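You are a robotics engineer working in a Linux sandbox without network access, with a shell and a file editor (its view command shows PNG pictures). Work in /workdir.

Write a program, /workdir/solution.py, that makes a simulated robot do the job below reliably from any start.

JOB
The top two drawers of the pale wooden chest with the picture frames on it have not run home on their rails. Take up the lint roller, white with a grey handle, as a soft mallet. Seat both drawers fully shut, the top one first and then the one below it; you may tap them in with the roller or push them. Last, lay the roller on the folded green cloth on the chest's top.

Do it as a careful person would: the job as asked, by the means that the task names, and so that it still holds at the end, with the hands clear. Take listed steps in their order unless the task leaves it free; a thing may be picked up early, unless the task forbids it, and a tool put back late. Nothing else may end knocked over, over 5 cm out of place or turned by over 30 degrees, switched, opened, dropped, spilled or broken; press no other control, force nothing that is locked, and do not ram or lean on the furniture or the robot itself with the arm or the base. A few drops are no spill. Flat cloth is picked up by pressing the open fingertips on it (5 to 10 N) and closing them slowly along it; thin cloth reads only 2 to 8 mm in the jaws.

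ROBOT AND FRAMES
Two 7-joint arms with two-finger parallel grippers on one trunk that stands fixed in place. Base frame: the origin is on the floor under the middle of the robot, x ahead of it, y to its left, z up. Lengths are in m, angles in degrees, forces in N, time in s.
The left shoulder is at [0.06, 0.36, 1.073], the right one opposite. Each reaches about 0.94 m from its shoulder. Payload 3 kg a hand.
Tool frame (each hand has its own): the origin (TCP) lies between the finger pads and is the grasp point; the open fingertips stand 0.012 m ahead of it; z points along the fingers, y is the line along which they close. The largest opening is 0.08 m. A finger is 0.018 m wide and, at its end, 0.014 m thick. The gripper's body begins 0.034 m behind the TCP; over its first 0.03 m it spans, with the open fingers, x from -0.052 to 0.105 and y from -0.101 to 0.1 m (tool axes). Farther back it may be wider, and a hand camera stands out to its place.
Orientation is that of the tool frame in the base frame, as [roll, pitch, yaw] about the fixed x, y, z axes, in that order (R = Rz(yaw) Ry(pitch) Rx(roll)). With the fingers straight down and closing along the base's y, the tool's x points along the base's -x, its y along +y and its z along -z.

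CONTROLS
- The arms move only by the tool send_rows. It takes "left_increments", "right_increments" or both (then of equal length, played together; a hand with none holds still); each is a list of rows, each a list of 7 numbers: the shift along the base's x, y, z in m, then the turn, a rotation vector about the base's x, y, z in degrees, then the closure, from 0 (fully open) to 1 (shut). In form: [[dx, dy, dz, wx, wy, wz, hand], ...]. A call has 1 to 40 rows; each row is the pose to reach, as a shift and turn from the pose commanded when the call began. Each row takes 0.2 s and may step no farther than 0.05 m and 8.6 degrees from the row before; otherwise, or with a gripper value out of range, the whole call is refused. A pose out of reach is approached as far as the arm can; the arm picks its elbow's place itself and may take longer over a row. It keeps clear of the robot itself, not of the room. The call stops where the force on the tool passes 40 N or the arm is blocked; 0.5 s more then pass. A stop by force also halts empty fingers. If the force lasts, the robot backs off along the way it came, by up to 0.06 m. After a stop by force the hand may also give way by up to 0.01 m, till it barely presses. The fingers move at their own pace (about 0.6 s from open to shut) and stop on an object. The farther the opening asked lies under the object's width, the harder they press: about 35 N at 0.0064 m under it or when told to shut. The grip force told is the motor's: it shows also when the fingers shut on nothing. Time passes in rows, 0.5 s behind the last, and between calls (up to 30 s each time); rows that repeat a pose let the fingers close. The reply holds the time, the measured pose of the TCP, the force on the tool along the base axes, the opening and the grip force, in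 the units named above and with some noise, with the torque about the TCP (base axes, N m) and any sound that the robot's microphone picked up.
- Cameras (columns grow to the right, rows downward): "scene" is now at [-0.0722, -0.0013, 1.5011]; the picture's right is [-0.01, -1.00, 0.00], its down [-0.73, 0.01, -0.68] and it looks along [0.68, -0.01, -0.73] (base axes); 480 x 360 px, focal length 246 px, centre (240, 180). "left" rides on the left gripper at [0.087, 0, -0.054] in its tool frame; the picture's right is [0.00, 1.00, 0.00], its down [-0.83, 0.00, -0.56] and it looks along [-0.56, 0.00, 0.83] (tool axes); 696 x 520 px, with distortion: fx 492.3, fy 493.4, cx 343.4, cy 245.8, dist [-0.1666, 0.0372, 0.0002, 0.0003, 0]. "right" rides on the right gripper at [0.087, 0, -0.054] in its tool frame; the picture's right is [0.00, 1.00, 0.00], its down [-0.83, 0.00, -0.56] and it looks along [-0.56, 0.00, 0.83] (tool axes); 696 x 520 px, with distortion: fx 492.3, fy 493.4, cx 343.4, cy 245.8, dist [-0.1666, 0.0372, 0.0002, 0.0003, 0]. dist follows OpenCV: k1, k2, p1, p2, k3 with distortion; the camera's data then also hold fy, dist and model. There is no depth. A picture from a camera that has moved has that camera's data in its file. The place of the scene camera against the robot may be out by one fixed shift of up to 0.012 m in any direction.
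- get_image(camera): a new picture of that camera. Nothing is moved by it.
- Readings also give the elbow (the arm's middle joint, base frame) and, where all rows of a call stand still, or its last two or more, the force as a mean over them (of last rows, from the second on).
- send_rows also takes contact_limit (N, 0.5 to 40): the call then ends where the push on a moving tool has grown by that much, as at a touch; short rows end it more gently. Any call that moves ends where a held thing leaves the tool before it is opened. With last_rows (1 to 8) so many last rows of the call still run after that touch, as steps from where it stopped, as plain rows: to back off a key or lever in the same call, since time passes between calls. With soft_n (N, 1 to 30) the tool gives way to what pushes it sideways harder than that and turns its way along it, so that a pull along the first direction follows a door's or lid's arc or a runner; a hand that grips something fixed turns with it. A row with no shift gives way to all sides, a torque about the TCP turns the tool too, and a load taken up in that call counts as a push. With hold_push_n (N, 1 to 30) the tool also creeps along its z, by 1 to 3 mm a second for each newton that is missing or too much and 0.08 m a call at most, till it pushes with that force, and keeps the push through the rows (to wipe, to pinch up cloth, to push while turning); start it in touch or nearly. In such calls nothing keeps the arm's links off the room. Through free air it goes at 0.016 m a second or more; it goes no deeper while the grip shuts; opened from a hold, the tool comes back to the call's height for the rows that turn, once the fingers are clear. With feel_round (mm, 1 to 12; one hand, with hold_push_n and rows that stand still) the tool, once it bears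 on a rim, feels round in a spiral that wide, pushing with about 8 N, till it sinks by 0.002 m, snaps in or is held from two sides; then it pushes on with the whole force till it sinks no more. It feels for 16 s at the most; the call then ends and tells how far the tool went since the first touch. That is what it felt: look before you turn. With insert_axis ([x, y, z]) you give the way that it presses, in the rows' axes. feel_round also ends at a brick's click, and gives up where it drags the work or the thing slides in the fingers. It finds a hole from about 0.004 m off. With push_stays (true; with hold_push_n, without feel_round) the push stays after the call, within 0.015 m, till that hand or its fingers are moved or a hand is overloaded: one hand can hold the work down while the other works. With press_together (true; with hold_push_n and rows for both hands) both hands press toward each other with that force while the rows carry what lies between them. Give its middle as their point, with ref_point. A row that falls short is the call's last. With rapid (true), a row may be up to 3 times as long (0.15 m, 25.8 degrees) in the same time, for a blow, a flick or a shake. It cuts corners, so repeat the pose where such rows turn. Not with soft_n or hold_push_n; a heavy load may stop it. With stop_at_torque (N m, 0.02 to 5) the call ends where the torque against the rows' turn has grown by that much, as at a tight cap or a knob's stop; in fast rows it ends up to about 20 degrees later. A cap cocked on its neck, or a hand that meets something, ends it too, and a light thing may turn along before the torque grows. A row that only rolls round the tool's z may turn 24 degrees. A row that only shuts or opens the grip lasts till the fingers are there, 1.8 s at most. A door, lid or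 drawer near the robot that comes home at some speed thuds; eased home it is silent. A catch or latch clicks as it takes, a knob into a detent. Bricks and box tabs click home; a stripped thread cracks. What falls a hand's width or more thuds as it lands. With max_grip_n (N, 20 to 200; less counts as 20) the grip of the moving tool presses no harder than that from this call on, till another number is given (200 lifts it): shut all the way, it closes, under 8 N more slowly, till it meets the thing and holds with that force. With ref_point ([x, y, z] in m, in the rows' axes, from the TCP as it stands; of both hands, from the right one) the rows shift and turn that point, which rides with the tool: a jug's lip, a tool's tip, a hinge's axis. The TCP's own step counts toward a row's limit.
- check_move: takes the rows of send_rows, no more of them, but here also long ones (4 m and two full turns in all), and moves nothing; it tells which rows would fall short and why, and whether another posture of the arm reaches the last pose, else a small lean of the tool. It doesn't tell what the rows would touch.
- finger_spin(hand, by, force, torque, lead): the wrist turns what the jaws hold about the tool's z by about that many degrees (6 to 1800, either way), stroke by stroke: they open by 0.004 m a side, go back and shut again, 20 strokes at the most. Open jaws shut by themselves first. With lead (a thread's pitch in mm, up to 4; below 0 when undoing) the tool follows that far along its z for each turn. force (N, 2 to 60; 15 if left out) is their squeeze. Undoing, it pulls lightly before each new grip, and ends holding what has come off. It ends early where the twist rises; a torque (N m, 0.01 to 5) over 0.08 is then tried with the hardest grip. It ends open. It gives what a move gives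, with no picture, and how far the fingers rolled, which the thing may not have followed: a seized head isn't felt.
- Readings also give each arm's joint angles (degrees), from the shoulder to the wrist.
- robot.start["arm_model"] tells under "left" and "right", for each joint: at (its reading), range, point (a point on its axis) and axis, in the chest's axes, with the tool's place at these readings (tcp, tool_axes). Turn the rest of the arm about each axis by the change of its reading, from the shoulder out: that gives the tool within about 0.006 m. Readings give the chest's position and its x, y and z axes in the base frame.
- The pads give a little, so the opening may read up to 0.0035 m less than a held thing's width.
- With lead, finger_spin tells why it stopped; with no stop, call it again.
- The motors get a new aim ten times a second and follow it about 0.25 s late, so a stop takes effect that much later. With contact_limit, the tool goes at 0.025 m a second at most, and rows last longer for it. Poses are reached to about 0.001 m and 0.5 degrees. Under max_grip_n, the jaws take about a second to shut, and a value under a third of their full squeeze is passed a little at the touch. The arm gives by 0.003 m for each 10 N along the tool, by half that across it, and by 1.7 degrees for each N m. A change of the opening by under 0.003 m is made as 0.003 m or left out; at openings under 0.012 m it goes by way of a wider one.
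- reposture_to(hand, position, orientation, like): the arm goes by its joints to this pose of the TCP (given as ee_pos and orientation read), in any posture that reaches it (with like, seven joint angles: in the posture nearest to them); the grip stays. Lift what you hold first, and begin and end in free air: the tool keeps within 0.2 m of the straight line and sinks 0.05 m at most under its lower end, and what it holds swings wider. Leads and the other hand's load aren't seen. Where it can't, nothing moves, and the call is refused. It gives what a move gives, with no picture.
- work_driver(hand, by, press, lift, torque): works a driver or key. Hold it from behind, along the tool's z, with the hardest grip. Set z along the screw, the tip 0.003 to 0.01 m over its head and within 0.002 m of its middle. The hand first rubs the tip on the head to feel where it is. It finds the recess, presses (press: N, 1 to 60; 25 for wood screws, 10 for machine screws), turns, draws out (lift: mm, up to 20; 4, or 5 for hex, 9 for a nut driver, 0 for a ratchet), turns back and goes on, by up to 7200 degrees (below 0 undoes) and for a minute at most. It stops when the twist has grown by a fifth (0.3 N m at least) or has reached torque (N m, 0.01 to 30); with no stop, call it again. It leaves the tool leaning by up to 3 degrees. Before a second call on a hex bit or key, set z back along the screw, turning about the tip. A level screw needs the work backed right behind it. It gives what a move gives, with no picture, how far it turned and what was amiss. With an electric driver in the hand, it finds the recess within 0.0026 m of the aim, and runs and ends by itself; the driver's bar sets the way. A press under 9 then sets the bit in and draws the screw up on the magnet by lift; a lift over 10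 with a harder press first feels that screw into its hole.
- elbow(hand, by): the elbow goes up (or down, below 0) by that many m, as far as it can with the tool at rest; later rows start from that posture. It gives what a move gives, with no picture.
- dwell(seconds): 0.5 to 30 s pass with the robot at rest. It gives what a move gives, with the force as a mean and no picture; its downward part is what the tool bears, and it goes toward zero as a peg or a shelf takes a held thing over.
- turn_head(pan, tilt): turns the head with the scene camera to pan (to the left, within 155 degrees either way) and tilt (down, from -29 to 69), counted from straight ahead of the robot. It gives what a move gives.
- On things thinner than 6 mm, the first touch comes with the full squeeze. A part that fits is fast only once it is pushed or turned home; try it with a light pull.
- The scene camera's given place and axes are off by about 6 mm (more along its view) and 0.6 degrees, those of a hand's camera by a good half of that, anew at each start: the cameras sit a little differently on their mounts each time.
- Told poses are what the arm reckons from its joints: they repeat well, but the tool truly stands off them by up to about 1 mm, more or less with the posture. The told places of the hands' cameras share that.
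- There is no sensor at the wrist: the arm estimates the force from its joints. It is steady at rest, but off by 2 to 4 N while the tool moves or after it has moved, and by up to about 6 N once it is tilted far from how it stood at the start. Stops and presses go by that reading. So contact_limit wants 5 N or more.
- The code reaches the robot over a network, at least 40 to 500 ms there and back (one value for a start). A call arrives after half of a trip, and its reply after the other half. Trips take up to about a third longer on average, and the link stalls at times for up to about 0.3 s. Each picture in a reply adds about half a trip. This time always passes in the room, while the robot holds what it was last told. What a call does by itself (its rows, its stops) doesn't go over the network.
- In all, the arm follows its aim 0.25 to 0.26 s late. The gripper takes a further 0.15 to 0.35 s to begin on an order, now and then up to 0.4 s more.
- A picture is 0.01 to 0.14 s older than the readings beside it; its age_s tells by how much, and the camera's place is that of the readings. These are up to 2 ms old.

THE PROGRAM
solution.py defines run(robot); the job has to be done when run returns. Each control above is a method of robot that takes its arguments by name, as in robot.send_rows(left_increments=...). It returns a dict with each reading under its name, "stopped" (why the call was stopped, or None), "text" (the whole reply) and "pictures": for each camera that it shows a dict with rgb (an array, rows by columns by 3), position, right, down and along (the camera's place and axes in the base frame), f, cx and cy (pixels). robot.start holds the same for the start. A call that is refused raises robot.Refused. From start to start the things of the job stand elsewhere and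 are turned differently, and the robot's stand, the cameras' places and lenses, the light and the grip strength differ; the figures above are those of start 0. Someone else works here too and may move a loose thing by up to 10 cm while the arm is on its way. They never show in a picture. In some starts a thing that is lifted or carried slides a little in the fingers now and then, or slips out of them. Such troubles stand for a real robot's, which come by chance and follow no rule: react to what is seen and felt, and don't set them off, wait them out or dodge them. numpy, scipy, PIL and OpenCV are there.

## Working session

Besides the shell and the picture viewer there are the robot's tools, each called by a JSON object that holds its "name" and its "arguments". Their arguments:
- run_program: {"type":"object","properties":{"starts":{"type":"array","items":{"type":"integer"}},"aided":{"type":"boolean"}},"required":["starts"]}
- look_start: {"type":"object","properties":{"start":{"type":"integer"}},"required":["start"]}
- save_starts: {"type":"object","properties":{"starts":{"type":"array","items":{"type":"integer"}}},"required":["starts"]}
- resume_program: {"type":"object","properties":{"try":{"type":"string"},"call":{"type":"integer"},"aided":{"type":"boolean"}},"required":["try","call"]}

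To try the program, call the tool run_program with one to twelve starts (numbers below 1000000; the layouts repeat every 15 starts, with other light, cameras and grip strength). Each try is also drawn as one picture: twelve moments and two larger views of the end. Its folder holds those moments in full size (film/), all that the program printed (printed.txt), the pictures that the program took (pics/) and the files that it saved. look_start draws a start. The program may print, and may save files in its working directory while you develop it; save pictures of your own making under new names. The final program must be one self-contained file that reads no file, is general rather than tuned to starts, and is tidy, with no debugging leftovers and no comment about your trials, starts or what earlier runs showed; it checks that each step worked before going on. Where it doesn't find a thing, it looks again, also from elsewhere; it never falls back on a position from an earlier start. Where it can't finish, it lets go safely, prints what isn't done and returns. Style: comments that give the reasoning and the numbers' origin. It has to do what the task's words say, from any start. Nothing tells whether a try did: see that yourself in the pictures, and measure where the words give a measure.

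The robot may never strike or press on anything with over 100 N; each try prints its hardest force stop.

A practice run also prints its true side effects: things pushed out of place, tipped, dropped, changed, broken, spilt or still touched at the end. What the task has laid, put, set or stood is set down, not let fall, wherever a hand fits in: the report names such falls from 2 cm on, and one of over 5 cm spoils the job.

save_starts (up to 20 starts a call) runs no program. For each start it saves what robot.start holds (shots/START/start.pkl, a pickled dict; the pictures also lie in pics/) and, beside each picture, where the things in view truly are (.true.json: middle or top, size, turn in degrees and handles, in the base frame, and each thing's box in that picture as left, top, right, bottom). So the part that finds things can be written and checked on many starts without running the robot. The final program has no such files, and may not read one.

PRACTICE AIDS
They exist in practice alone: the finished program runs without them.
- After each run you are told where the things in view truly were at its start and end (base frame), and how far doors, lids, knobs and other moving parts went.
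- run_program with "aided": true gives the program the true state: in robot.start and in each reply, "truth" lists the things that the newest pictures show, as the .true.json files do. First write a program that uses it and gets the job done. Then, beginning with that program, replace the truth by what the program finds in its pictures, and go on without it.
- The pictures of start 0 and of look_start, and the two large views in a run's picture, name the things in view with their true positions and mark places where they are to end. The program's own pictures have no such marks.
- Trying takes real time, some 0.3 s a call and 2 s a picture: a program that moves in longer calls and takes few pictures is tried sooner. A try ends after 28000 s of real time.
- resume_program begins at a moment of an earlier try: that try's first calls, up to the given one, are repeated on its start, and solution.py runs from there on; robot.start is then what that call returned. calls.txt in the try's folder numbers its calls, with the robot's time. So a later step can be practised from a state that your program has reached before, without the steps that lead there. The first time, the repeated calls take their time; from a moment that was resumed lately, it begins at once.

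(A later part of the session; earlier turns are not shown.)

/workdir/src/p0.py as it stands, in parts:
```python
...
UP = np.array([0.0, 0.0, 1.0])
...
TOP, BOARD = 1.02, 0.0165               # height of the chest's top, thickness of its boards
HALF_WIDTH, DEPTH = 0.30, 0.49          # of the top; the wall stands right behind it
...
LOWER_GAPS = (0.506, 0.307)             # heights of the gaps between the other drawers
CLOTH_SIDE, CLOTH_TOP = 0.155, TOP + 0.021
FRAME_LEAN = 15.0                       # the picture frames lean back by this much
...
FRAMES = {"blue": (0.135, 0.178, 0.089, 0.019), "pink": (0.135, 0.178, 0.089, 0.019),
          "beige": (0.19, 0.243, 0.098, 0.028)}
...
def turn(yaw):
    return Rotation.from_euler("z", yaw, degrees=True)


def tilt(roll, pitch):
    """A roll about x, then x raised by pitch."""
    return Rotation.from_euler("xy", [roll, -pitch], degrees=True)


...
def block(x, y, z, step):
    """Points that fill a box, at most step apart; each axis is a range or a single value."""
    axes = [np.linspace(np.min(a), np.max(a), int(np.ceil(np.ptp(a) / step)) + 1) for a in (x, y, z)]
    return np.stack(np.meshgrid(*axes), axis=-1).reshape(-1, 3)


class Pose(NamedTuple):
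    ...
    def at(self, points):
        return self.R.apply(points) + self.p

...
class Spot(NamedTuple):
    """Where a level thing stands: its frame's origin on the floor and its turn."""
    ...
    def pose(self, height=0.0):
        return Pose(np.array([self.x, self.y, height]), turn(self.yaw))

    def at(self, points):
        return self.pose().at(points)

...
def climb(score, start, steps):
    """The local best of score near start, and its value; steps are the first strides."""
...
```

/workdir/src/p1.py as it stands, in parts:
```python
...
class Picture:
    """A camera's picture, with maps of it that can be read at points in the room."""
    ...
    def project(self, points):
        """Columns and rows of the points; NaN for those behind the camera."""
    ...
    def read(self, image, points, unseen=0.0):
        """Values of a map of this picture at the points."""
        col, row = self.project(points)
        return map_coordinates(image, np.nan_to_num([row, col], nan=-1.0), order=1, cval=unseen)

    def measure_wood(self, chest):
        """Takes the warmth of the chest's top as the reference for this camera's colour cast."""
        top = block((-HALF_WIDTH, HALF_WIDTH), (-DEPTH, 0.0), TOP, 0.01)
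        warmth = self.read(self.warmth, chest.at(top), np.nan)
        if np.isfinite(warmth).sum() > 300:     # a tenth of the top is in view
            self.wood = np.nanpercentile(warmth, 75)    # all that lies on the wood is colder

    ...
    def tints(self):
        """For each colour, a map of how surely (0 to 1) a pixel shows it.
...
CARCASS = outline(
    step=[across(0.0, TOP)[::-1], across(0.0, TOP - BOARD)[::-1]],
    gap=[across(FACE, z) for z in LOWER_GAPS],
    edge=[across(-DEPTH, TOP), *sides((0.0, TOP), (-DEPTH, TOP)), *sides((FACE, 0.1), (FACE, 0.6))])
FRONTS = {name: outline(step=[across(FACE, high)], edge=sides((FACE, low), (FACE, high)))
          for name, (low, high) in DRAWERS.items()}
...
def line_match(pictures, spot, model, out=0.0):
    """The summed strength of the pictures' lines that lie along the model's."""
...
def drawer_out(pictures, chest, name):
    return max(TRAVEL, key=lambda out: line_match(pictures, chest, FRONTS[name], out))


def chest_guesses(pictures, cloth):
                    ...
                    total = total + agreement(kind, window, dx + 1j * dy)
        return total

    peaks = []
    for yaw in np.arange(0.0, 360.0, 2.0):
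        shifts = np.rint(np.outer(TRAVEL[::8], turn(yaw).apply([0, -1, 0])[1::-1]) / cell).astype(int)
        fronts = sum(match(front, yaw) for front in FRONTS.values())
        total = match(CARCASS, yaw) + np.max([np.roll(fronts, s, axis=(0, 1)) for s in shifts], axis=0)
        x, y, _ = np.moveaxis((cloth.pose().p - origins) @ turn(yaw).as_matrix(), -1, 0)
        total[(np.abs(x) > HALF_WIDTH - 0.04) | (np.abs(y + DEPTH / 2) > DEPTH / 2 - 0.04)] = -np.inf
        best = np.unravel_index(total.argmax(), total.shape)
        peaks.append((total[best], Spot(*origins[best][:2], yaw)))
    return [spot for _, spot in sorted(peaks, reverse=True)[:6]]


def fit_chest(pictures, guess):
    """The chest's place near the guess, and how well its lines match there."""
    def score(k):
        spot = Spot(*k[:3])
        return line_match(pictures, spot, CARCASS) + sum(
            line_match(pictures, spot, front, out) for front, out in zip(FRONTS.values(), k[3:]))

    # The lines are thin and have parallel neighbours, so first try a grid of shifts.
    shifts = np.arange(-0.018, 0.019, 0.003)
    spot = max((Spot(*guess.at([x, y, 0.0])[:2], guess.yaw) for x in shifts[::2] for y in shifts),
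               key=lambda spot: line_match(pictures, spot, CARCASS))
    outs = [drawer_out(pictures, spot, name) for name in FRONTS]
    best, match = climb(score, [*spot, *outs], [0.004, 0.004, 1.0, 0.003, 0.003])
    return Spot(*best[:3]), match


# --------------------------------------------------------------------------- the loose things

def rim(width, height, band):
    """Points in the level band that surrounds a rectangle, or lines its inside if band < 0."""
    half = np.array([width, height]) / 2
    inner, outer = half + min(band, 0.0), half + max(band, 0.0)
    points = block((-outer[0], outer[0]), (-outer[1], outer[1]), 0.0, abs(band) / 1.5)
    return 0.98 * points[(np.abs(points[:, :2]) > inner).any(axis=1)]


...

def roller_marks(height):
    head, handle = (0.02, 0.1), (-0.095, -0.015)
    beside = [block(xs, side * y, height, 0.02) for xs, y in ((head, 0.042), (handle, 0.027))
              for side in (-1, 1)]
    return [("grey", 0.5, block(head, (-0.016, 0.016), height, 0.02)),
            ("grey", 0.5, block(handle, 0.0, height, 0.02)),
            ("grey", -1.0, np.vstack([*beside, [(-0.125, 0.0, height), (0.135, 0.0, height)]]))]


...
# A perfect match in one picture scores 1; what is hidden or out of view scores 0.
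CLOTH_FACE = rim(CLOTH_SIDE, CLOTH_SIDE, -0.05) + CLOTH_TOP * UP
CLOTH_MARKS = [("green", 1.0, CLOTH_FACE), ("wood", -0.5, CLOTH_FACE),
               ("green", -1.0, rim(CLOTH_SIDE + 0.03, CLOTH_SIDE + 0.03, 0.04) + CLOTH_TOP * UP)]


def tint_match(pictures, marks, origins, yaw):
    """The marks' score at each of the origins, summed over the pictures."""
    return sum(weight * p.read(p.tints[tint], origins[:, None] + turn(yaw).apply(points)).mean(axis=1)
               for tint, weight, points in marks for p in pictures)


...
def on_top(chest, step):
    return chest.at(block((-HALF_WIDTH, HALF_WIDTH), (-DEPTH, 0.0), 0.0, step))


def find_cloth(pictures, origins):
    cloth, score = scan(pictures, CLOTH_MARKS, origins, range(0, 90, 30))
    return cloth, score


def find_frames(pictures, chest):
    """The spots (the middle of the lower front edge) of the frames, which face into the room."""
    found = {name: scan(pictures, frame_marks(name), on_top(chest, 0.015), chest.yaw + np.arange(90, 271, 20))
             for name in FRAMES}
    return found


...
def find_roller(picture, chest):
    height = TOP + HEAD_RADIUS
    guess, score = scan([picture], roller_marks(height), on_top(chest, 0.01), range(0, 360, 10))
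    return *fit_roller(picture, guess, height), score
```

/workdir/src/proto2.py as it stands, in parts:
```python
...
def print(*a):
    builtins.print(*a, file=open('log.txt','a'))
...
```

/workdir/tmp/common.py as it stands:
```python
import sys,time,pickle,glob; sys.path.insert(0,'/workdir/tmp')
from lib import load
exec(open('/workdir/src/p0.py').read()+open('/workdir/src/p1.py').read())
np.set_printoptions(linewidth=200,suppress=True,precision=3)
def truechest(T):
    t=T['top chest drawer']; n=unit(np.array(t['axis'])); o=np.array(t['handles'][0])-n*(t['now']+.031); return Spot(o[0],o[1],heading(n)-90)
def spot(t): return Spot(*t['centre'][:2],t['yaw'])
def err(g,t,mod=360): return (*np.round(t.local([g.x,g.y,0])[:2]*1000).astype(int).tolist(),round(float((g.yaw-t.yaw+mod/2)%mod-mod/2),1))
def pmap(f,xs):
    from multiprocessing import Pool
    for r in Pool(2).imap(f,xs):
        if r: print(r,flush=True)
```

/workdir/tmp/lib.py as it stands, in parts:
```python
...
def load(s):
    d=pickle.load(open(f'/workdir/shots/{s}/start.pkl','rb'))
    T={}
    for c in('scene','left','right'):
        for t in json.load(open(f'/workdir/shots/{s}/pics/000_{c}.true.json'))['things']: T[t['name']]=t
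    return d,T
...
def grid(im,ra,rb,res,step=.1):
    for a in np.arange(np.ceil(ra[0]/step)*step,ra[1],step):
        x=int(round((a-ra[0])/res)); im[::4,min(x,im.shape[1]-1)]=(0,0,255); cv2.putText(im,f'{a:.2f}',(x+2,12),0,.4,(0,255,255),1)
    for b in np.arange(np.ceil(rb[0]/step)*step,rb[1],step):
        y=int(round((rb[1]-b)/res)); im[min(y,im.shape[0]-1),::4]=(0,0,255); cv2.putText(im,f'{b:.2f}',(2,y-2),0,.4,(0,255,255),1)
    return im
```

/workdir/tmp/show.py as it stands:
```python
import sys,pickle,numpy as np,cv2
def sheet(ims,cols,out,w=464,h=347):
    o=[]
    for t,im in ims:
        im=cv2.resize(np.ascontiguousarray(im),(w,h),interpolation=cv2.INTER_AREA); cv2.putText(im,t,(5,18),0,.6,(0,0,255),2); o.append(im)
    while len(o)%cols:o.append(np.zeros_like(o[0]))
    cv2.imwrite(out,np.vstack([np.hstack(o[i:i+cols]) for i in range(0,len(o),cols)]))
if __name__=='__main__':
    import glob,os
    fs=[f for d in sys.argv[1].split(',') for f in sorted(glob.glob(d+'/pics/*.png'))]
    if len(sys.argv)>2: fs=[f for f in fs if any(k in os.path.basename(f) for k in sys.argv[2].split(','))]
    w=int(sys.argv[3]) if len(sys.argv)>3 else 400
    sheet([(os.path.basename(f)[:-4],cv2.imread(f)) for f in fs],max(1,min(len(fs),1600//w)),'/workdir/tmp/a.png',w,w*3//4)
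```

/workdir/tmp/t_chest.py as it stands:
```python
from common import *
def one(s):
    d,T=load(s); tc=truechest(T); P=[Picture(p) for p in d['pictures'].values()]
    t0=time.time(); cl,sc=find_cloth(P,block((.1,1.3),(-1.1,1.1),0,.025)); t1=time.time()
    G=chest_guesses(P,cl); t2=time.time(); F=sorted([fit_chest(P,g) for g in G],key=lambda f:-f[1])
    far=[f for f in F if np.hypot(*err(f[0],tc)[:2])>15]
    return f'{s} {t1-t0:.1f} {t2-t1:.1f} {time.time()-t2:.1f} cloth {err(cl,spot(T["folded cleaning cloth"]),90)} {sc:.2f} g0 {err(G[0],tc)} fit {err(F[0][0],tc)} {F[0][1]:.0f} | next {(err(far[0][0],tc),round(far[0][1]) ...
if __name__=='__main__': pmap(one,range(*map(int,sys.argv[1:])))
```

View /workdir/tmp/a.png

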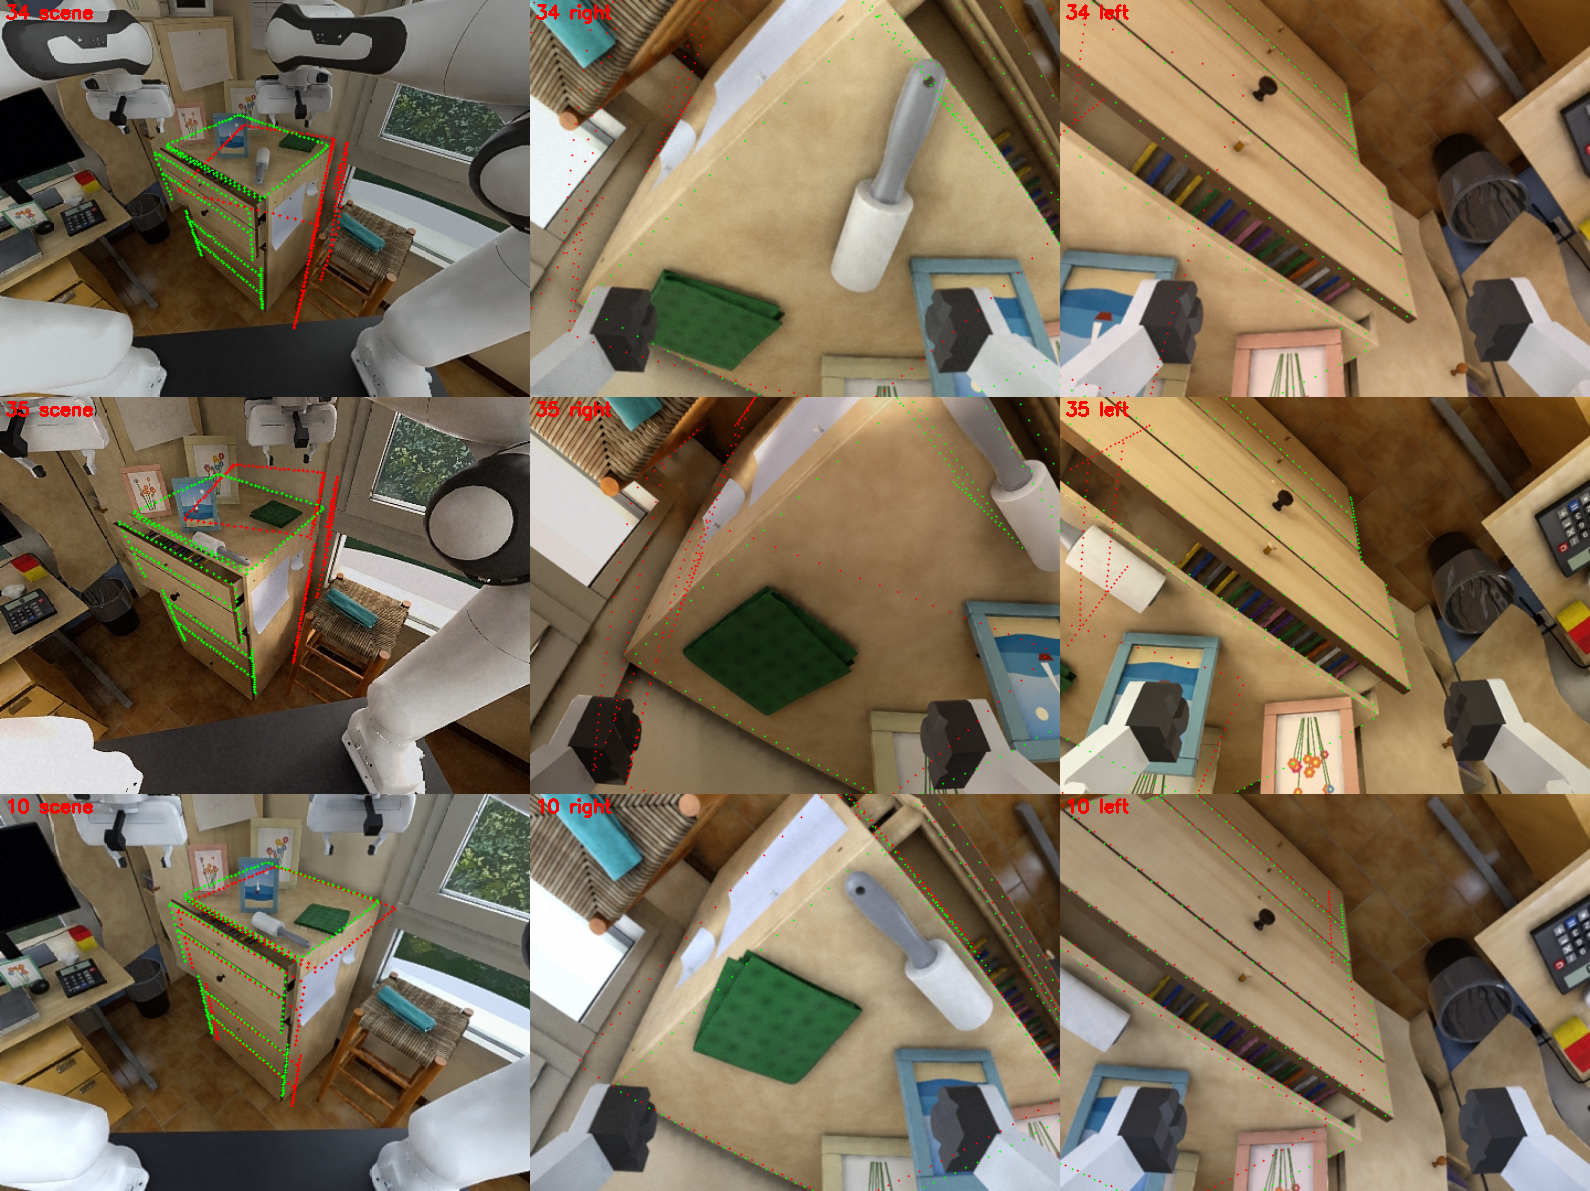

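```bash
cd /workdir && python3 - <<'E'
s=open('src/p1.py').read()
a=s.index('        x, y, _ = np.moveaxis((cloth.pose().p'); b=s.index('# --------------------------------------------------------------------------- the loose things')
s=s[:a]+'''        x, y, _ = np.moveaxis((cloth.pose().p - origins) @ turn(yaw).as_matrix(), -1, 0)
        holds_cloth = (np.abs(x) < HALF_WIDTH - 0.04) & (np.abs(y + DEPTH / 2) < DEPTH / 2 - 0.04)
        # Seen edge-on, all lines of the front would fit a single upright in the room.
        faces_robot = -origins @ turn(yaw).apply([0, 1, 0]) > 0.15
        total[~(holds_cloth & faces_robot)] = -np.inf
        best = np.unravel_index(total.argmax(), total.shape)
        peaks.append((total[best], Spot(*origins[best][:2], yaw)))
    return [spot for _, spot in sorted(peaks, reverse=True)[:4]]


def fit_chest(pictures, guess):
    """The chest's place near the guess, and how well its lines match there."""
    def score(spot, outs):
        return line_match(pictures, spot, CARCASS) + sum(
            line_match(pictures, spot, front, out) for front, out in zip(FRONTS.values(), outs))

    def shifted(spot, x, y, yaw):
        return Spot(*spot.at([x, y, 0.0])[:2], spot.yaw + yaw)

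    # The lines are thin and have parallel neighbours, so a climb alone would stick: first try
    # all shifts across the front, then all travels of the drawers, then all shifts along it.
    spot = max((shifted(guess, 0.0, y, yaw) for y in np.arange(-0.03, 0.03, 0.002) for yaw in (-1, 0, 1)),
               key=lambda spot: line_match(pictures, spot, CARCASS))
    outs = [drawer_out(pictures, spot, name) for name in FRONTS]
    spot = max((shifted(spot, x, 0.0, 0.0) for x in np.arange(-0.09, 0.09, 0.002)),
               key=lambda spot: score(spot, outs))
    best, match = climb(lambda k: score(Spot(*k[:3]), k[3:]), [*spot, *outs],
                        [0.003, 0.003, 0.5, 0.003, 0.003])
    return Spot(*best[:3]), match


'''+s[b:]
a=s.index('def rim('); b=s.index('def roller_marks')
s=s[:a]+'''def rims(width, height, offsets):
    """Points on the outlines of a level rectangle that is grown by each of the offsets."""
    square = block((-1, 1), (-1, 1), 0, 0.34)
    square = square[np.abs(square).max(axis=1) == 1]
    return np.vstack([square * [width / 2 + by, height / 2 + by, 0.0] for by in offsets])


def frame_marks(name):
    width, height, _, border = FRAMES[name]
    upright = Pose(TOP * UP, tilt(90.0 - FRAME_LEAN, 0.0))
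    inside, edge, outside = (
        upright.at(rims(width, height, border * np.array(offsets)) + [0.0, height / 2, 0.0])
        for offsets in ((-1.2, -1.8), (-0.2, -0.7), (0.3, 1.0)))
    if name == "beige":                 # its border is like the wood, but its picture is white
        return [("grey", 1.0, inside), ("grey", -1.0, edge)]
    return [(name, 1.0, edge), (name, -1.0, outside)]


'''+s[b:]
s=s.replace('CLOTH_FACE = rim(CLOTH_SIDE, CLOTH_SIDE, -0.05) + CLOTH_TOP * UP','CLOTH_FACE = rims(CLOTH_SIDE, CLOTH_SIDE, (-0.006, -0.018, -0.04)) + CLOTH_TOP * UP')
s=s.replace('rim(CLOTH_SIDE + 0.03, CLOTH_SIDE + 0.03, 0.04)','rims(CLOTH_SIDE, CLOTH_SIDE, (0.008, 0.02, 0.04))')
open('src/p1.py','w').write(s)
s=open('src/p0.py').read().replace('CLOTH_SIDE, CLOTH_TOP = 0.155,','CLOTH_SIDE, CLOTH_TOP = 0.145,'); open('src/p0.py','w').write(s)
E
cd tmp && OMP_NUM_THREADS=1 python3 t_chest.py 0 38
```

```text
0 0.5 1.9 2.8 cloth (17, -15, 5.1) 1.73 g0 (7, -3, -1.0) fit (10, -4, -0.3) 201 | next ((-70, 16, 4.5), 79)
1 0.5 1.8 2.6 cloth (-16, -3, -0.7) 1.74 g0 (2, 1, -1.0) fit (-1, 4, 0.1) 238 | next ((-92, 23, -3.8), 102)
2 0.4 1.8 2.5 cloth (12, 33, -3.9) 1.58 g0 (5, 3, -1.0) fit (14, -3, -0.3) 233 | next ((-29, 5, 1.9), 156)
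3 0.4 1.8 2.5 cloth (-26, 2, -2.6) 1.79 g0 (5, 5, -1.0) fit (2, 13, 0.1) 186 | next ((-13, 17, 1.7), 137)
4 0.5 1.8 2.5 cloth (-3, -10, 2.6) 1.74 g0 (-48, -3, -1.0) fit (12, 7, 0.2) 204 | next None
5 0.4 1.8 2.6 cloth (9, -21, -1.9) 1.55 g0 (1, 19, -1.0) fit (-10, 17, 0.2) 156 | next ((-10, 17, 0.2), 156)
6 0.4 1.8 2.4 cloth (17, -15, 5.7) 1.46 g0 (0, 3, -1.0) fit (11, 0, 0.1) 233 | next None
7 0.4 1.8 2.5 cloth (-17, 9, 6.9) 1.69 g0 (12, -1, -1.0) fit (4, -3, -0.1) 194 | next ((-47, 16, 4.1), 108)
8 0.4 1.7 2.6 cloth (12, 17, -0.6) 1.85 g0 (-5, 3, 1.0) fit (-1, 1, 0.2) 203 | next ((-15, 5, 1.9), 151)
9 0.5 1.8 2.7 cloth (9, -1, -1.5) 1.84 g0 (1, -6, -1.0) fit (-4, -18, -0.3) 213 | next ((-4, -18, -0.3), 213)
10 0.4 1.7 2.8 cloth (-15, -1, 1.9) 1.87 g0 (-54, 4, -1.0) fit (4, 5, 0.3) 251 | next ((-20, 2, -3.1), 129)
11 0.4 1.8 3.0 cloth (-23, -12, 6.7) 1.52 g0 (-7, 2, -1.0) fit (-3, 1, 0.3) 239 | next ((-17, 16, 0.2), 215)
12 0.4 1.8 2.5 cloth (9, 29, -0.4) 1.55 g0 (12, 5, -1.0) fit (13, 5, -0.0) 206 | next ((-27, 20, 3.2), 139)
13 0.4 1.8 2.6 cloth (9, 21, 0.3) 0.93 g0 (-60, -1, 0.0) fit (5, 1, -0.5) 232 | next None
14 0.4 1.8 2.8 cloth (-5, -20, -3.1) 1.77 g0 (5, -7, -1.0) fit (7, -10, -0.3) 195 | next None
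15 0.5 1.8 2.7 cloth (17, -8, 1.7) 1.75 g0 (4, 3, -1.0) fit (6, 1, -0.1) 235 | next None
16 0.4 1.7 2.7 cloth (-18, -6, 1.4) 1.79 g0 (-1, 3, -1.0) fit (-8, 1, 0.0) 217 | next None
17 0.4 1.7 2.6 cloth (-4, 39, -2.0) 1.69 g0 (0, 3, -1.0) fit (-2, 4, 0.0) 303 | next None
18 0.4 1.7 2.4 cloth (-14, -5, -0.4) 1.58 g0 (-60, -3, -1.0) fit (-7, 0, -0.1) 214 | next ((-55, 3, -1.4), 119)
19 0.4 1.8 2.6 cloth (6, -22, 1.5) 1.81 g0 (2, 1, -1.0) fit (-5, 5, 0.1) 256 | next None
20 0.4 1.7 2.7 cloth (12, -13, 3.3) 1.60 g0 (3, 6, -1.0) fit (-8, 9, 0.1) 183 | next None
21 0.4 1.7 2.7 cloth (13, -14, 4.0) 1.80 g0 (-2, -5, -1.0) fit (-6, -6, -0.0) 217 | next None
22 0.4 1.7 2.7 cloth (-19, 8, 0.3) 1.74 g0 (5, -5, -1.0) fit (-7, 3, 0.2) 217 | next None
23 0.4 1.7 2.6 cloth (15, 10, -2.7) 1.91 g0 (-37, 0, -1.0) fit (-4, 0, 0.2) 270 | next ((-34, 0, -3.1), 102)
24 0.4 1.7 2.6 cloth (9, -15, 4.2) 1.60 g0 (-3, 3, -1.0) fit (-1, -1, -0.2) 204 | next None
25 0.4 1.8 2.3 cloth (-24, -1, -2.7) 2.11 g0 (-1, 2, -1.0) fit (-2, 1, -0.0) 290 | next ((-17, 7, 2.0), 160)
26 0.4 1.7 2.4 cloth (-13, -2, 0.4) 1.84 g0 (2, 3, 1.0) fit (1, 3, 0.2) 252 | next None
27 0.4 1.8 2.7 cloth (3, 64, -1.3) 1.45 g0 (-1, 26, -1.0) fit (9, 1, -0.0) 209 | next ((-5, 19, -0.5), 159)
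28 0.4 1.8 2.9 cloth (6, 39, -1.1) 1.19 g0 (-3, 3, 0.0) fit (-1, 2, 0.1) 202 | next None
29 0.4 1.7 2.6 cloth (-18, -20, 1.7) 1.83 g0 (2, 1, -1.0) fit (2, 0, 0.2) 201 | next None
30 0.4 1.7 2.7 cloth (21, -14, -0.5) 1.66 g0 (3, 10, -1.0) fit (4, 6, 0.1) 228 | next ((-7, 20, -0.1), 215)
31 0.4 1.7 3.0 cloth (-16, -19, -1.4) 1.52 g0 (-13, -2, -1.0) fit (-8, -4, 0.1) 207 | next ((-16, -4, 0.1), 186)
32 0.5 1.7 2.4 cloth (-4, 33, -0.8) 1.62 g0 (8, 3, -1.0) fit (8, -3, 0.1) 258 | next None
33 0.4 1.7 2.5 cloth (-19, 1, 3.7) 1.70 g0 (-56, 4, -1.0) fit (-6, 3, 0.1) 212 | next ((-56, 4, -3.8), 96)
34 0.4 1.7 2.5 cloth (13, -16, -2.1) 1.45 g0 (-54, -1, -1.0) fit (-58, 2, 0.3) 129 | next ((-58, 2, 0.3), 129)
35 0.4 1.7 2.7 cloth (9, -40, -0.4) 1.36 g0 (2, 15, -1.0) fit (22, 12, 0.3) 131 | next ((22, 12, 0.3), 131)
36 0.4 1.8 3.0 cloth (-1, -3, -0.1) 1.53 g0 (27, -2, -1.0) fit (8, -3, 0.0) 241 | next ((2, -25, -0.2), 205)
37 0.4 1.8 2.6 cloth (-30, -5, 1.7) 2.03 g0 (-17, -1, -1.0) fit (2, 1, 0.2) 226 | next ((-45, 15, 0.2), 176)
```

```bash
cd /workdir/tmp && cat > ov3.py <<'E'
from common import *
from show import sheet
ims=[]
for s in (27,17,35):
    d,T=load(s); t=T['folded cleaning cloth']; P=[Picture(p) for p in d['pictures'].values()]
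    cl,sc=find_cloth(P,block((.1,1.3),(-1.1,1.1),0,.025)); print(s,t,cl)
    for pic in P[:2]:
        for im in (pic.data['rgb'][...,::-1].copy(), np.uint8(np.dstack([pic.tints['grey'],pic.tints['green'],pic.tints['wood']])*255)):
            for sp,col in ((cl,(0,0,255)),(spot(t),(255,255,255))):
                for a,b in zip(*pic.project(sp.at(rims(.145,.145,[0])+CLOTH_TOP*UP))):
                    if a==a and abs(a)+abs(b)<3000: cv2.circle(im,(int(a),int(b)),1,col,-1)
            ims.append((f'{s}',im))
sheet(ims,4,'a.png',400,300)
E
python3 ov3.py
```

```text
27 {'name': 'folded cleaning cloth', 'centre': [0.819, -0.337, 1.03], 'size': [0.161, 0.168, 0.02], 'yaw': 57.0, 'tilt': 0, 'foot_top_z': [1.019, 1.041], 'box': [91, 323, 258, 460]} Spot(x=np.float64(0.7670531739351365), y=np.float64(-0.2994893376036716), yaw=np.float64(55.73698300046463))
17 {'name': 'folded cleaning cloth', 'centre': [0.837, -0.337, 1.03], 'size': [0.161, 0.168, 0.02], 'yaw': 64.0, 'tilt': 0, 'foot_top_z': [1.019, 1.041], 'box': [182, 338, 341, 455]} Spot(x=np.float64(0.800264562859297), y=np.float64(-0.3237043742873854), yaw=np.float64(61.975256714563116))
35 {'name': 'folded cleaning cloth', 'centre': [0.81, -0.21, 1.03], 'size': [0.161, 0.168, 0.02], 'yaw': -138.0, 'tilt': 0, 'foot_top_z': [1.019, 1.041], 'box': [200, 247, 432, 417]} Spot(x=np.float64(0.7769569001532757), y=np.float64(-0.18636272965149012), yaw=np.float64(41.63636749950875))
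```

View /workdir/tmp/a.png

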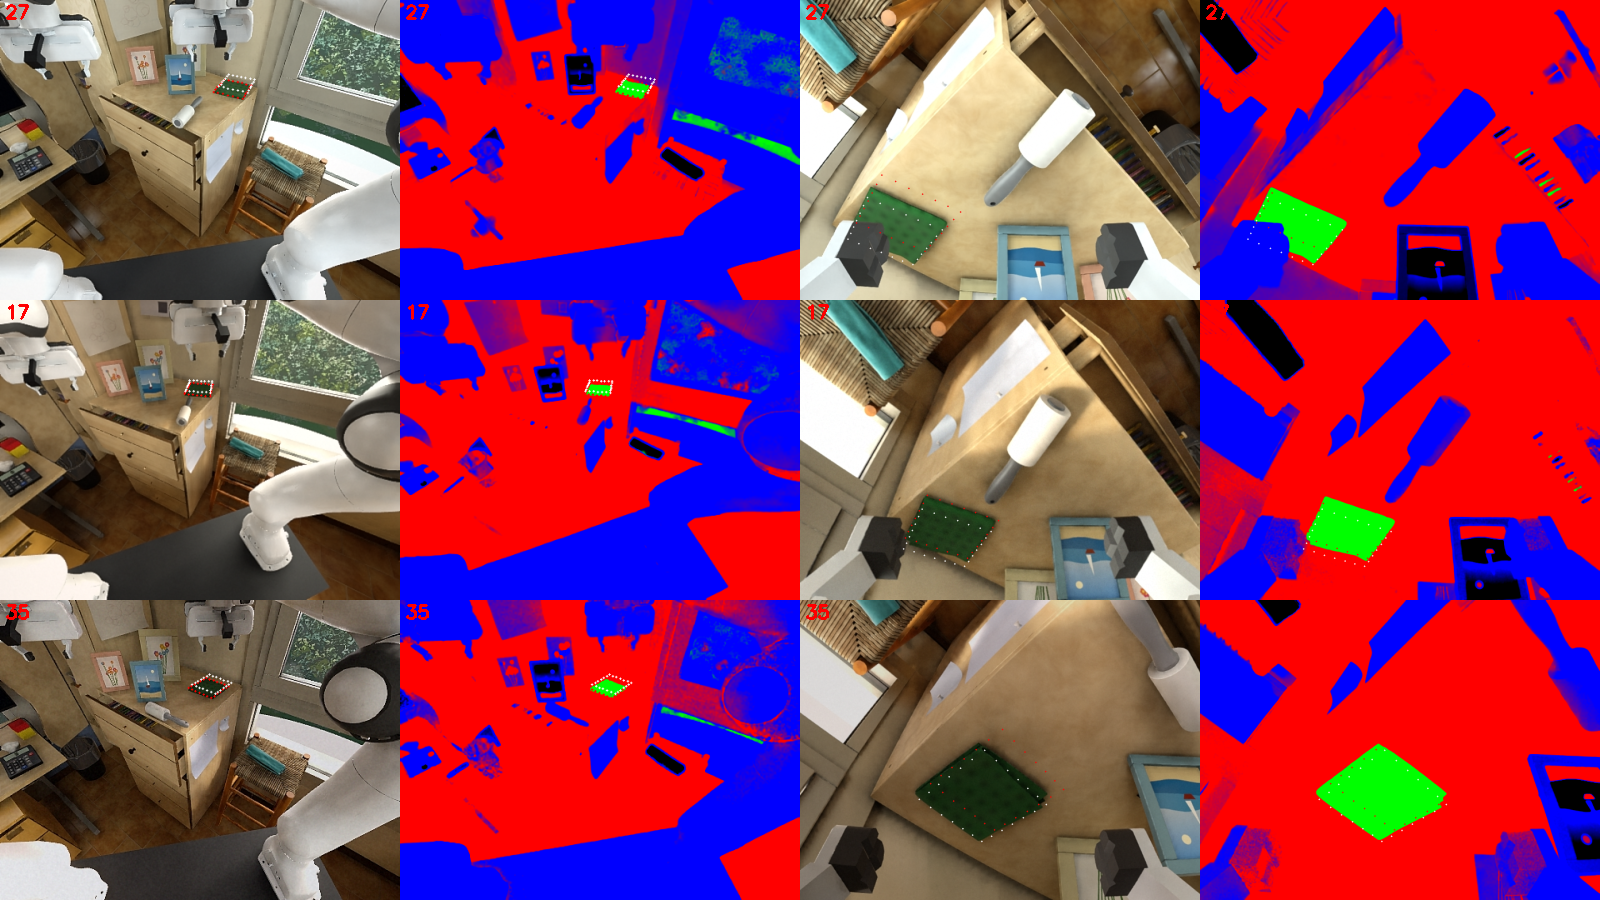

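```bash
cd /workdir && python3 - <<'E'
s=open('src/p1.py').read()
a=s.index('CLOTH_FACE = '); b=s.index('def tint_match')
s=s[:a]+'''# The cloth's sides are green too, so from any side its green is centred on its mid height.
CLOTH_INSIDE, CLOTH_OUTSIDE = (rims(CLOTH_SIDE, CLOTH_SIDE, offsets) + (TOP + CLOTH_TOP) / 2 * UP
                               for offsets in ((-0.004, -0.015, -0.04), (0.008, 0.02, 0.04)))
CLOTH_MARKS = [("green", 1.0, CLOTH_INSIDE), ("wood", -0.5, CLOTH_INSIDE), ("green", -1.0, CLOTH_OUTSIDE)]


'''+s[b:]
open('src/p1.py','w').write(s)
s=open('src/p0.py').read().replace('CLOTH_SIDE, CLOTH_TOP = 0.145,','CLOTH_SIDE, CLOTH_TOP = 0.155,'); open('src/p0.py','w').write(s)
E
cd tmp && cat > t2.py <<'E'
from common import *
def one(d):
    P=pickle.load(open(f'{d}/pics.pkl','rb')); T=P[2][3]; tc=truechest(P[0][3]); TT=P[-1][3]
    W,S,C=[Picture(p[2]) for p in P[:3]]
    g=Spot(*tc.at([.05,.018,0])[:2],tc.yaw+.6); t0=time.time()
    c,m=fit_chest([W,S],g); cw,mw=fit_chest([W],c)
    for p in (W,S,C): p.measure_wood(c)
    o=f'{d[-7:]} chest {err(c,tc)} {m:.0f} w {err(cw,tc)} {mw:.0f} wood {W.wood:.2f} {S.wood:.2f} {C.wood:.2f}'
    cl,sc=find_cloth([S],on_top(c,.02)); o+=f' cloth {err(cl,spot(T["folded cleaning cloth"]),90)} {sc:.2f}'
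    t1=time.time(); F=find_frames([W,S,C],c); t2=time.time()
    for n,k in (('blue','b'),('beige','B'),('pink','P')):
        t=TT.get('photo frame'+k)
        if t: tr=spot(t); tr=Spot(*tr.at([0,-t['size'][1]/2,0])[:2],tr.yaw); o+=f' {n} {err(F[n][0],tr)} {F[n][1]:.1f}'
        else: o+=f' {n} ? {F[n][1]:.1f}'
    o+=f' {t1-t0:.1f} {t2-t1:.1f}\n      outs '
    for p in P:
        if p[1]=='left':
            pic=Picture(p[2]); o+=str([int(round(1000*(drawer_out([pic],cw,n)-p[3][k]['now']))) for n,k in (('top','top chest drawer'),('second','fourth chest drawer'))])
    o+='\n      roller '
    for p in P:
        if p[1]=='right' and p[0] in('survey','near'):
            pic=Picture(p[2],S.wood); r,sh,sc=find_roller(pic,c); o+=f'{p[0]} {err(r,spot(p[3]["lint roller"]))} {sh:.2f} {sc:.2f} | '
    return o+f'{time.time()-t2:.1f}'
if __name__=='__main__': pmap(one,sorted(glob.glob('../runs/00[45]*')))
E
OMP_NUM_THREADS=1 python3 t2.py
```

```text
start13 chest (-1, 9, -0.0) 157 w (-1, 2, 0.0) 116 wood 0.42 0.44 0.44 cloth (-2, 8, -0.7) 0.98 blue (-26, 68, -131.9) 0.6 beige (-6, -246, 34.6) 1.1 pink (-1, 3, -1.8) 1.3 0.8 0.6
      outs [3, 2][3, 3][2, 2][3, 3][3, 2][5, 2][3, 3][2, 2]
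      roller survey (6, 2, -0.3) 0.80 1.00 | near (1, 2, 0.3) 0.70 0.99 | survey (5, 0, -0.6) 0.76 0.95 | near (2, 0, -0.3) 0.68 1.00 | 1.7
_start7 chest (-1, 4, -0.0) 208 w (-10, 4, -0.1) 135 wood 0.45 0.56 0.47 cloth (-5, 8, 2.6) 0.96 blue (-6, 2, 0.0) 1.3 beige (7, 21, 28.8) 1.5 pink (-2, -1, -0.5) 0.7 0.9 0.6
      outs [-3, -1][-4, -1][-5, -2][-3, -5][-3, -3][-5, -3][-3, -1][-3, -1]
      roller survey (-3, -5, 0.7) 0.87 1.00 | near (-208, 174, -48.3) 0.36 0.89 | survey (0, -4, 0.6) 0.88 0.99 | near (-211, 174, -47.8) 0.35 0.89 | 1.8
start16 chest (-13, -8, 0.0) 150 w (-12, -7, -0.0) 124 wood 0.50 0.59 0.53 cloth (-1, -2, 1.5) 0.98 blue (1, 5, 1.2) 1.8 beige (13, 9, 3.2) 1.7 pink (-2, 10, -1.6) 0.9 0.7 0.6
      outs [-1, 0][-2, -2][-1, -2][0, -2][-2, 0][-1, 0]
      roller survey (-1, 0, -0.9) 0.69 0.98 | near (10, 4, 4.5) 0.28 0.94 | 1.0
start17 chest (4, 6, -0.1) 169 w (4, 7, -0.2) 149 wood 0.54 0.56 0.59 cloth (-1, 13, 0.4) 0.98 blue (-2, -14, -10.2) 1.0 beige (-2, -7, 2.6) 1.8 pink ? 1.1 0.7 0.6
      outs [2, 1][-2, -1][-1, -2][-1, -2][1, 0][-1, 1]
      roller survey (4, 0, -0.3) 0.85 1.00 | near (2, 2, -0.1) 0.65 0.77 | survey (5, 1, -0.0) 0.87 1.00 | near (2, 2, 0.2) 0.64 0.82 | 1.6
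start18 chest (-6, 2, -0.3) 178 w (-2, 4, -0.1) 126 wood 0.52 0.52 0.52 cloth (-3, 0, 2.4) 0.96 blue (14, -10, -12.2) 0.8 beige (12, 8, 4.3) 1.6 pink (13, 25, -5.1) 0.6 0.7 0.6
      outs [-1, 0][-4, -1][-2, -1][-5, -6][-2, -1][-1, -1]
      roller survey (-3, 0, 0.0) 0.87 1.00 | near (-2, 0, 0.0) 0.82 1.00 | 1.0
start19 chest (7, -13, 0.0) 157 w (8, -12, 0.0) 128 wood 0.42 0.47 0.46 cloth (0, -7, 1.3) 0.96 blue (4, -10, -4.7) 0.9 beige (-9, 8, -6.1) 1.5 pink (3, 12, -3.9) 1.2 0.7 0.5
      outs [2, 4][1, 1][0, 2][-1, -1][-1, 2][-1, 2]
      roller survey (-4, 2, -0.6) 0.87 1.00 | near (-2, 2, -0.2) 0.80 1.00 | 1.0
start20 chest (-7, 3, 0.1) 179 w (-8, 3, 0.2) 133 wood 0.35 0.39 0.41 cloth (-2, 9, 1.5) 0.97 blue (-3, -21, 16.3) 0.8 beige (-6, 13, -5.7) 1.3 pink (-6, -2, -1.0) 1.4 0.8 0.6
      outs [-3, -1][-1, -2][-1, -2][0, -2][-2, -1][-2, -1]
      roller survey (2, -3, 0.3) 0.80 1.00 | near (6, 26, -6.3) 0.62 0.95 | survey (-1, -3, -0.2) 0.65 0.95 | near (4, -2, -0.3) 0.42 0.89 | 1.5
start21 chest (1, -2, -0.4) 161 w (-12, -3, -0.4) 134 wood 0.50 0.52 0.50 cloth (-3, -5, 0.6) 0.96 blue (-19, -3, -10.0) 0.8 beige (-25, -242, 14.0) 1.2 pink (-1, 6, -1.1) 0.8 0.8 0.6
      outs [1, 2][3, 1][0, -2][-1, 1][0, 1][0, 1]
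      roller survey (-5, 1, 0.2) 0.87 1.00 | near (-1, -2, 0.4) 0.76 0.77 | survey (-6, -1, 0.1) 0.86 1.00 | near (-157, 135, 148.2) 0.22 0.82 | 1.6
start23 chest (-5, 1, 0.2) 189 w (-4, 1, 0.1) 127 wood 0.72 0.63 0.66 cloth (0, 3, -0.4) 0.98 blue (-1, 7, -1.5) 1.2 beige (-7, 9, -5.9) 1.5 pink ? 1.7 0.8 0.5
      outs [-2, -1][-2, -2][-1, -2][-1, -4][-1, -1][-2, -1]
      roller survey (-2, 1, 0.6) 0.81 1.00 | near (-3, 0, 0.4) 0.74 0.80 | 1.0
start24 chest (-1, 0, 0.0) 217 w (-2, 0, -0.1) 148 wood 0.41 0.43 0.43 cloth (-4, -1, 1.6) 0.96 blue (5, -1, 1.3) 1.3 beige (-9, 5, -6.9) 1.6 pink (-3, -4, -0.8) 1.8 0.7 0.6
      outs [1, 1][2, 2][2, 0][2, 13][1, 30][2, 30]
      roller survey (4, 0, 0.3) 0.85 0.95 | near (3, 3, 0.1) 0.82 1.00 | 1.0
start25 chest (5, 1, -0.1) 184 w (4, 2, -0.2) 125 wood 0.39 0.51 0.52 cloth (-5, 0, -0.3) 0.95 blue (2, -4, 8.0) 0.9 beige (2, 3, 2.0) 1.8 pink (-1, 9, -2.2) 1.9 0.8 0.5
      outs [2, 2][1, 1][1, 1][1, 0][2, 2][2, 1]
      roller survey (-2, 0, -0.1) 0.86 1.00 | near (-3, 1, -0.1) 0.79 1.00 | 1.0
start26 chest (1, 3, 0.1) 198 w (1, 2, -0.2) 148 wood 0.55 0.58 0.53 cloth (-2, -2, 0.6) 0.96 blue (-5, -1, 4.8) 1.0 beige (-1, -12, 5.6) 1.3 pink (-2, 3, -2.8) 1.7 0.7 0.5
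      outs [1, 1][1, 2][2, 1][3, 1][2, 2][2, 2]
      roller survey (0, 2, 0.5) 0.86 1.00 | near (1, -2, -0.2) 0.59 0.89 | 1.0
start27 chest (-7, 1, 0.0) 189 w (11, 1, -0.1) 132 wood 0.44 0.42 0.43 cloth (0, 4, 0.1) 0.98 blue (-17, 61, -134.7) 0.8 beige (-7, 11, -4.1) 1.2 pink ? 0.6 0.7 0.6
      outs [-2, 0][-4, -5][-4, -3][-4, -3][-4, -2][-4, -1]
      roller survey (1, 0, -0.1) 0.84 1.00 | near (5, 0, 0.4) 0.63 0.94 | survey (1, 0, 0.0) 0.81 1.00 | near (3, 0, -1.1) 0.44 0.95 | 1.5
start29 chest (5, -4, 0.0) 160 w (5, -4, 0.0) 131 wood 0.52 0.49 0.49 cloth (-1, -1, 0.2) 0.98 blue (-16, -4, 3.8) 0.9 beige (1, -7, 9.8) 1.1 pink ? 1.1 0.7 0.6
      outs [5, 4][4, 4][3, 4][4, 2][5, 4][5, 4]
      roller survey (-1, 1, -0.0) 0.84 1.00 | near (4, -2, -0.0) 0.59 0.77 | 1.0
```

```bash
cd /workdir/tmp && cat > ov4.py <<'E'
from common import *
from show import sheet
ims=[]
for d,i in (('005_start16',3),('005_start20',3),('005_start20',6),('005_start21',7),('004_start13',0),('004_start13',1),('005_start27',1),('005_start21',1)):
    P=pickle.load(open(f'../runs/{d}/pics.pkl','rb')); tc=truechest(P[0][3]); S=Picture(P[1 if i else 0][2]); S.measure_wood(tc)
    pic=Picture(P[i][2],S.wood); t=pic.tints
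    ims+=[(f'{d[4:]} {P[i][0]}',pic.data['rgb'][...,::-1]),('',np.uint8(np.dstack([t['blue']+t['grey']*.6,t['green']+t['grey']*.6,t['pink']*.4+t['grey']*.6]).clip(0,1)*255))]
sheet(ims,4,'a.png',400,300)
E
python3 ov4.py
```

```text
(no output)
```

View /workdir/tmp/a.png

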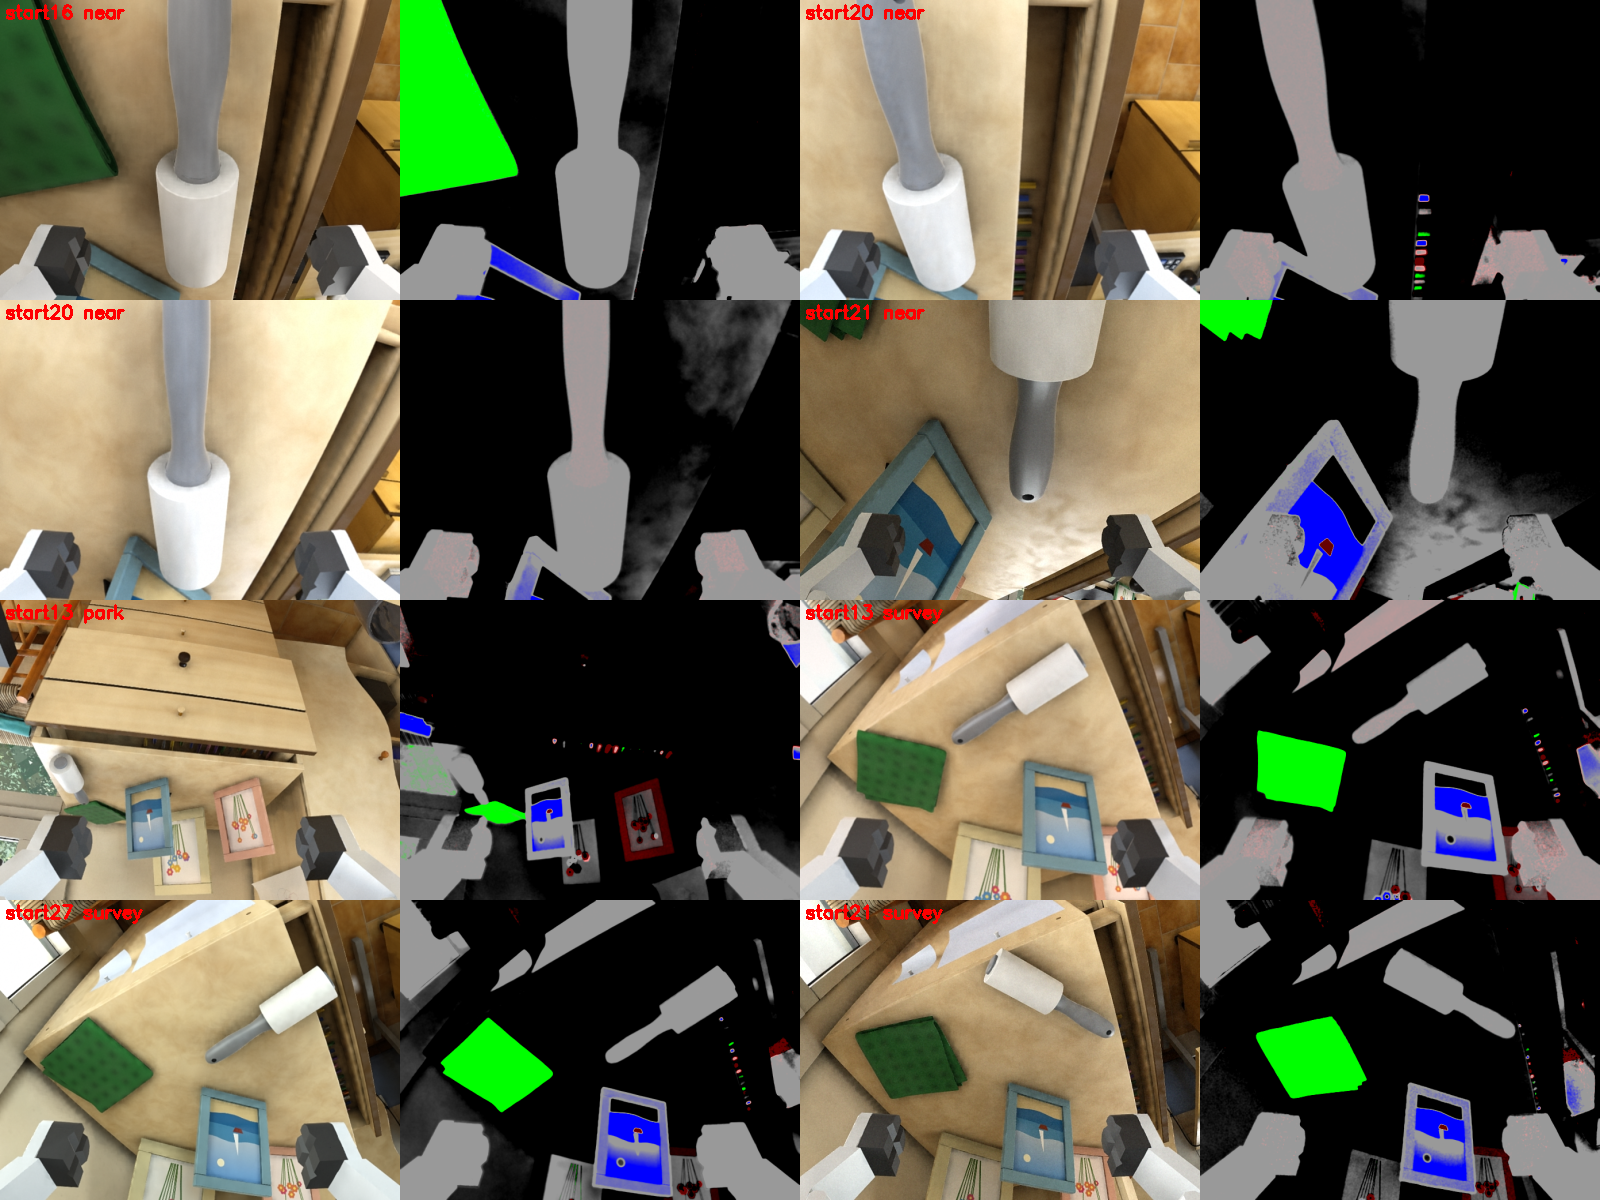

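```bash
cd /workdir/tmp && cat > t_col2.py <<'E'
from common import *
import matplotlib; matplotlib.use('Agg'); import matplotlib.pyplot as plt
D={}
def chroma(p): return np.dstack([p.log[...,0]-p.log[...,1],p.log[...,2]-p.log[...,1]])
def take(p,pts):
    ch=chroma(p); v=np.stack([p.read(ch[...,i],pts,np.nan) for i in (0,1)],1); return v[np.isfinite(v[:,0])]
W=[]
def add(p,ref,T,tc,near=False):
    top=take(ref,tc.at(block((-.28,.28),(-.47,-.02),TOP,.01)))
    if len(top)<300: return
    w=top[:,0]-top[:,1]; sel=top[(w>np.percentile(w,50))&(w<np.percentile(w,90))]; wood=np.median(sel,0); W.append(wood)
    def put(k,pts):
        v=take(p,pts)
        if len(v)>len(pts)*.6: D.setdefault(k,[]).append(np.median(v,0)-wood)
    r=spot(T['lint roller']); put('head',r.at(block((.03,.09),(-.01,.01),1.0455,.01))); put('handle',r.at(block((-.09,-.02),(-.004,.004),1.0455,.01)))
    for sgn in (1,-1): put('wood',r.at(block((-.09,.0),sgn*.04,1.02,.01)))
    if near: return
    put('cloth',spot(T['folded cleaning cloth']).at(block((-.05,.05),(-.05,.05),1.04,.01)))
    for n,k in (('blue','b'),('beige','B'),('pink','P')):
        t=T.get('photo frame'+k)
        if t:
            tr=spot(t); tr=Spot(*tr.at([0,-t['size'][1]/2,0])[:2],tr.yaw); w,h,_,b=FRAMES[n]; up=Pose(TOP*UP,tilt(75,0))
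            put(n+' border',tr.at(up.at(rims(w,h,[-b/2])+[0,h/2,0]))); put(n+' inside',tr.at(up.at(rims(w,h,[-b*1.5])+[0,h/2,0])))
for d in sorted(glob.glob('../runs/00[45]*')):
    P=pickle.load(open(f'{d}/pics.pkl','rb')); tc=truechest(P[0][3]); T={**P[-1][3],**P[2][3]}
    for i in range(3): p=Picture(P[i][2]); add(p,p,T,tc)
    for q in P:
        if q[0]=='near': add(Picture(q[2]),Picture(P[1][2]),q[3],tc,True)
for s in range(38):
    d,T=load(s); p=Picture(d['pictures']['right']); T.pop('photo frame',None); add(p,p,T,truechest(T))
plt.figure(figsize=(11,9))
for k,v in D.items(): v=np.array(v); plt.plot(*v.T,'.',label=k); print(k,len(v),np.median(v,0),np.percentile(v,[5,95],axis=0).T.ravel())
print('wood abs',np.median(W,0),np.percentile(W,[0,100],axis=0).T.ravel())
plt.legend(); plt.grid(); plt.axis('equal'); plt.savefig('a.png',dpi=80)
E
python3 t_col2.py
```

```text
Traceback (most recent call last):
  File "/workdir/tmp/t_col2.py", line 2, in <module>
    import matplotlib; matplotlib.use('Agg'); import matplotlib.pyplot as plt
    ^^^^^^^^^^^^^^^^^
ModuleNotFoundError: No module named 'matplotlib'
```

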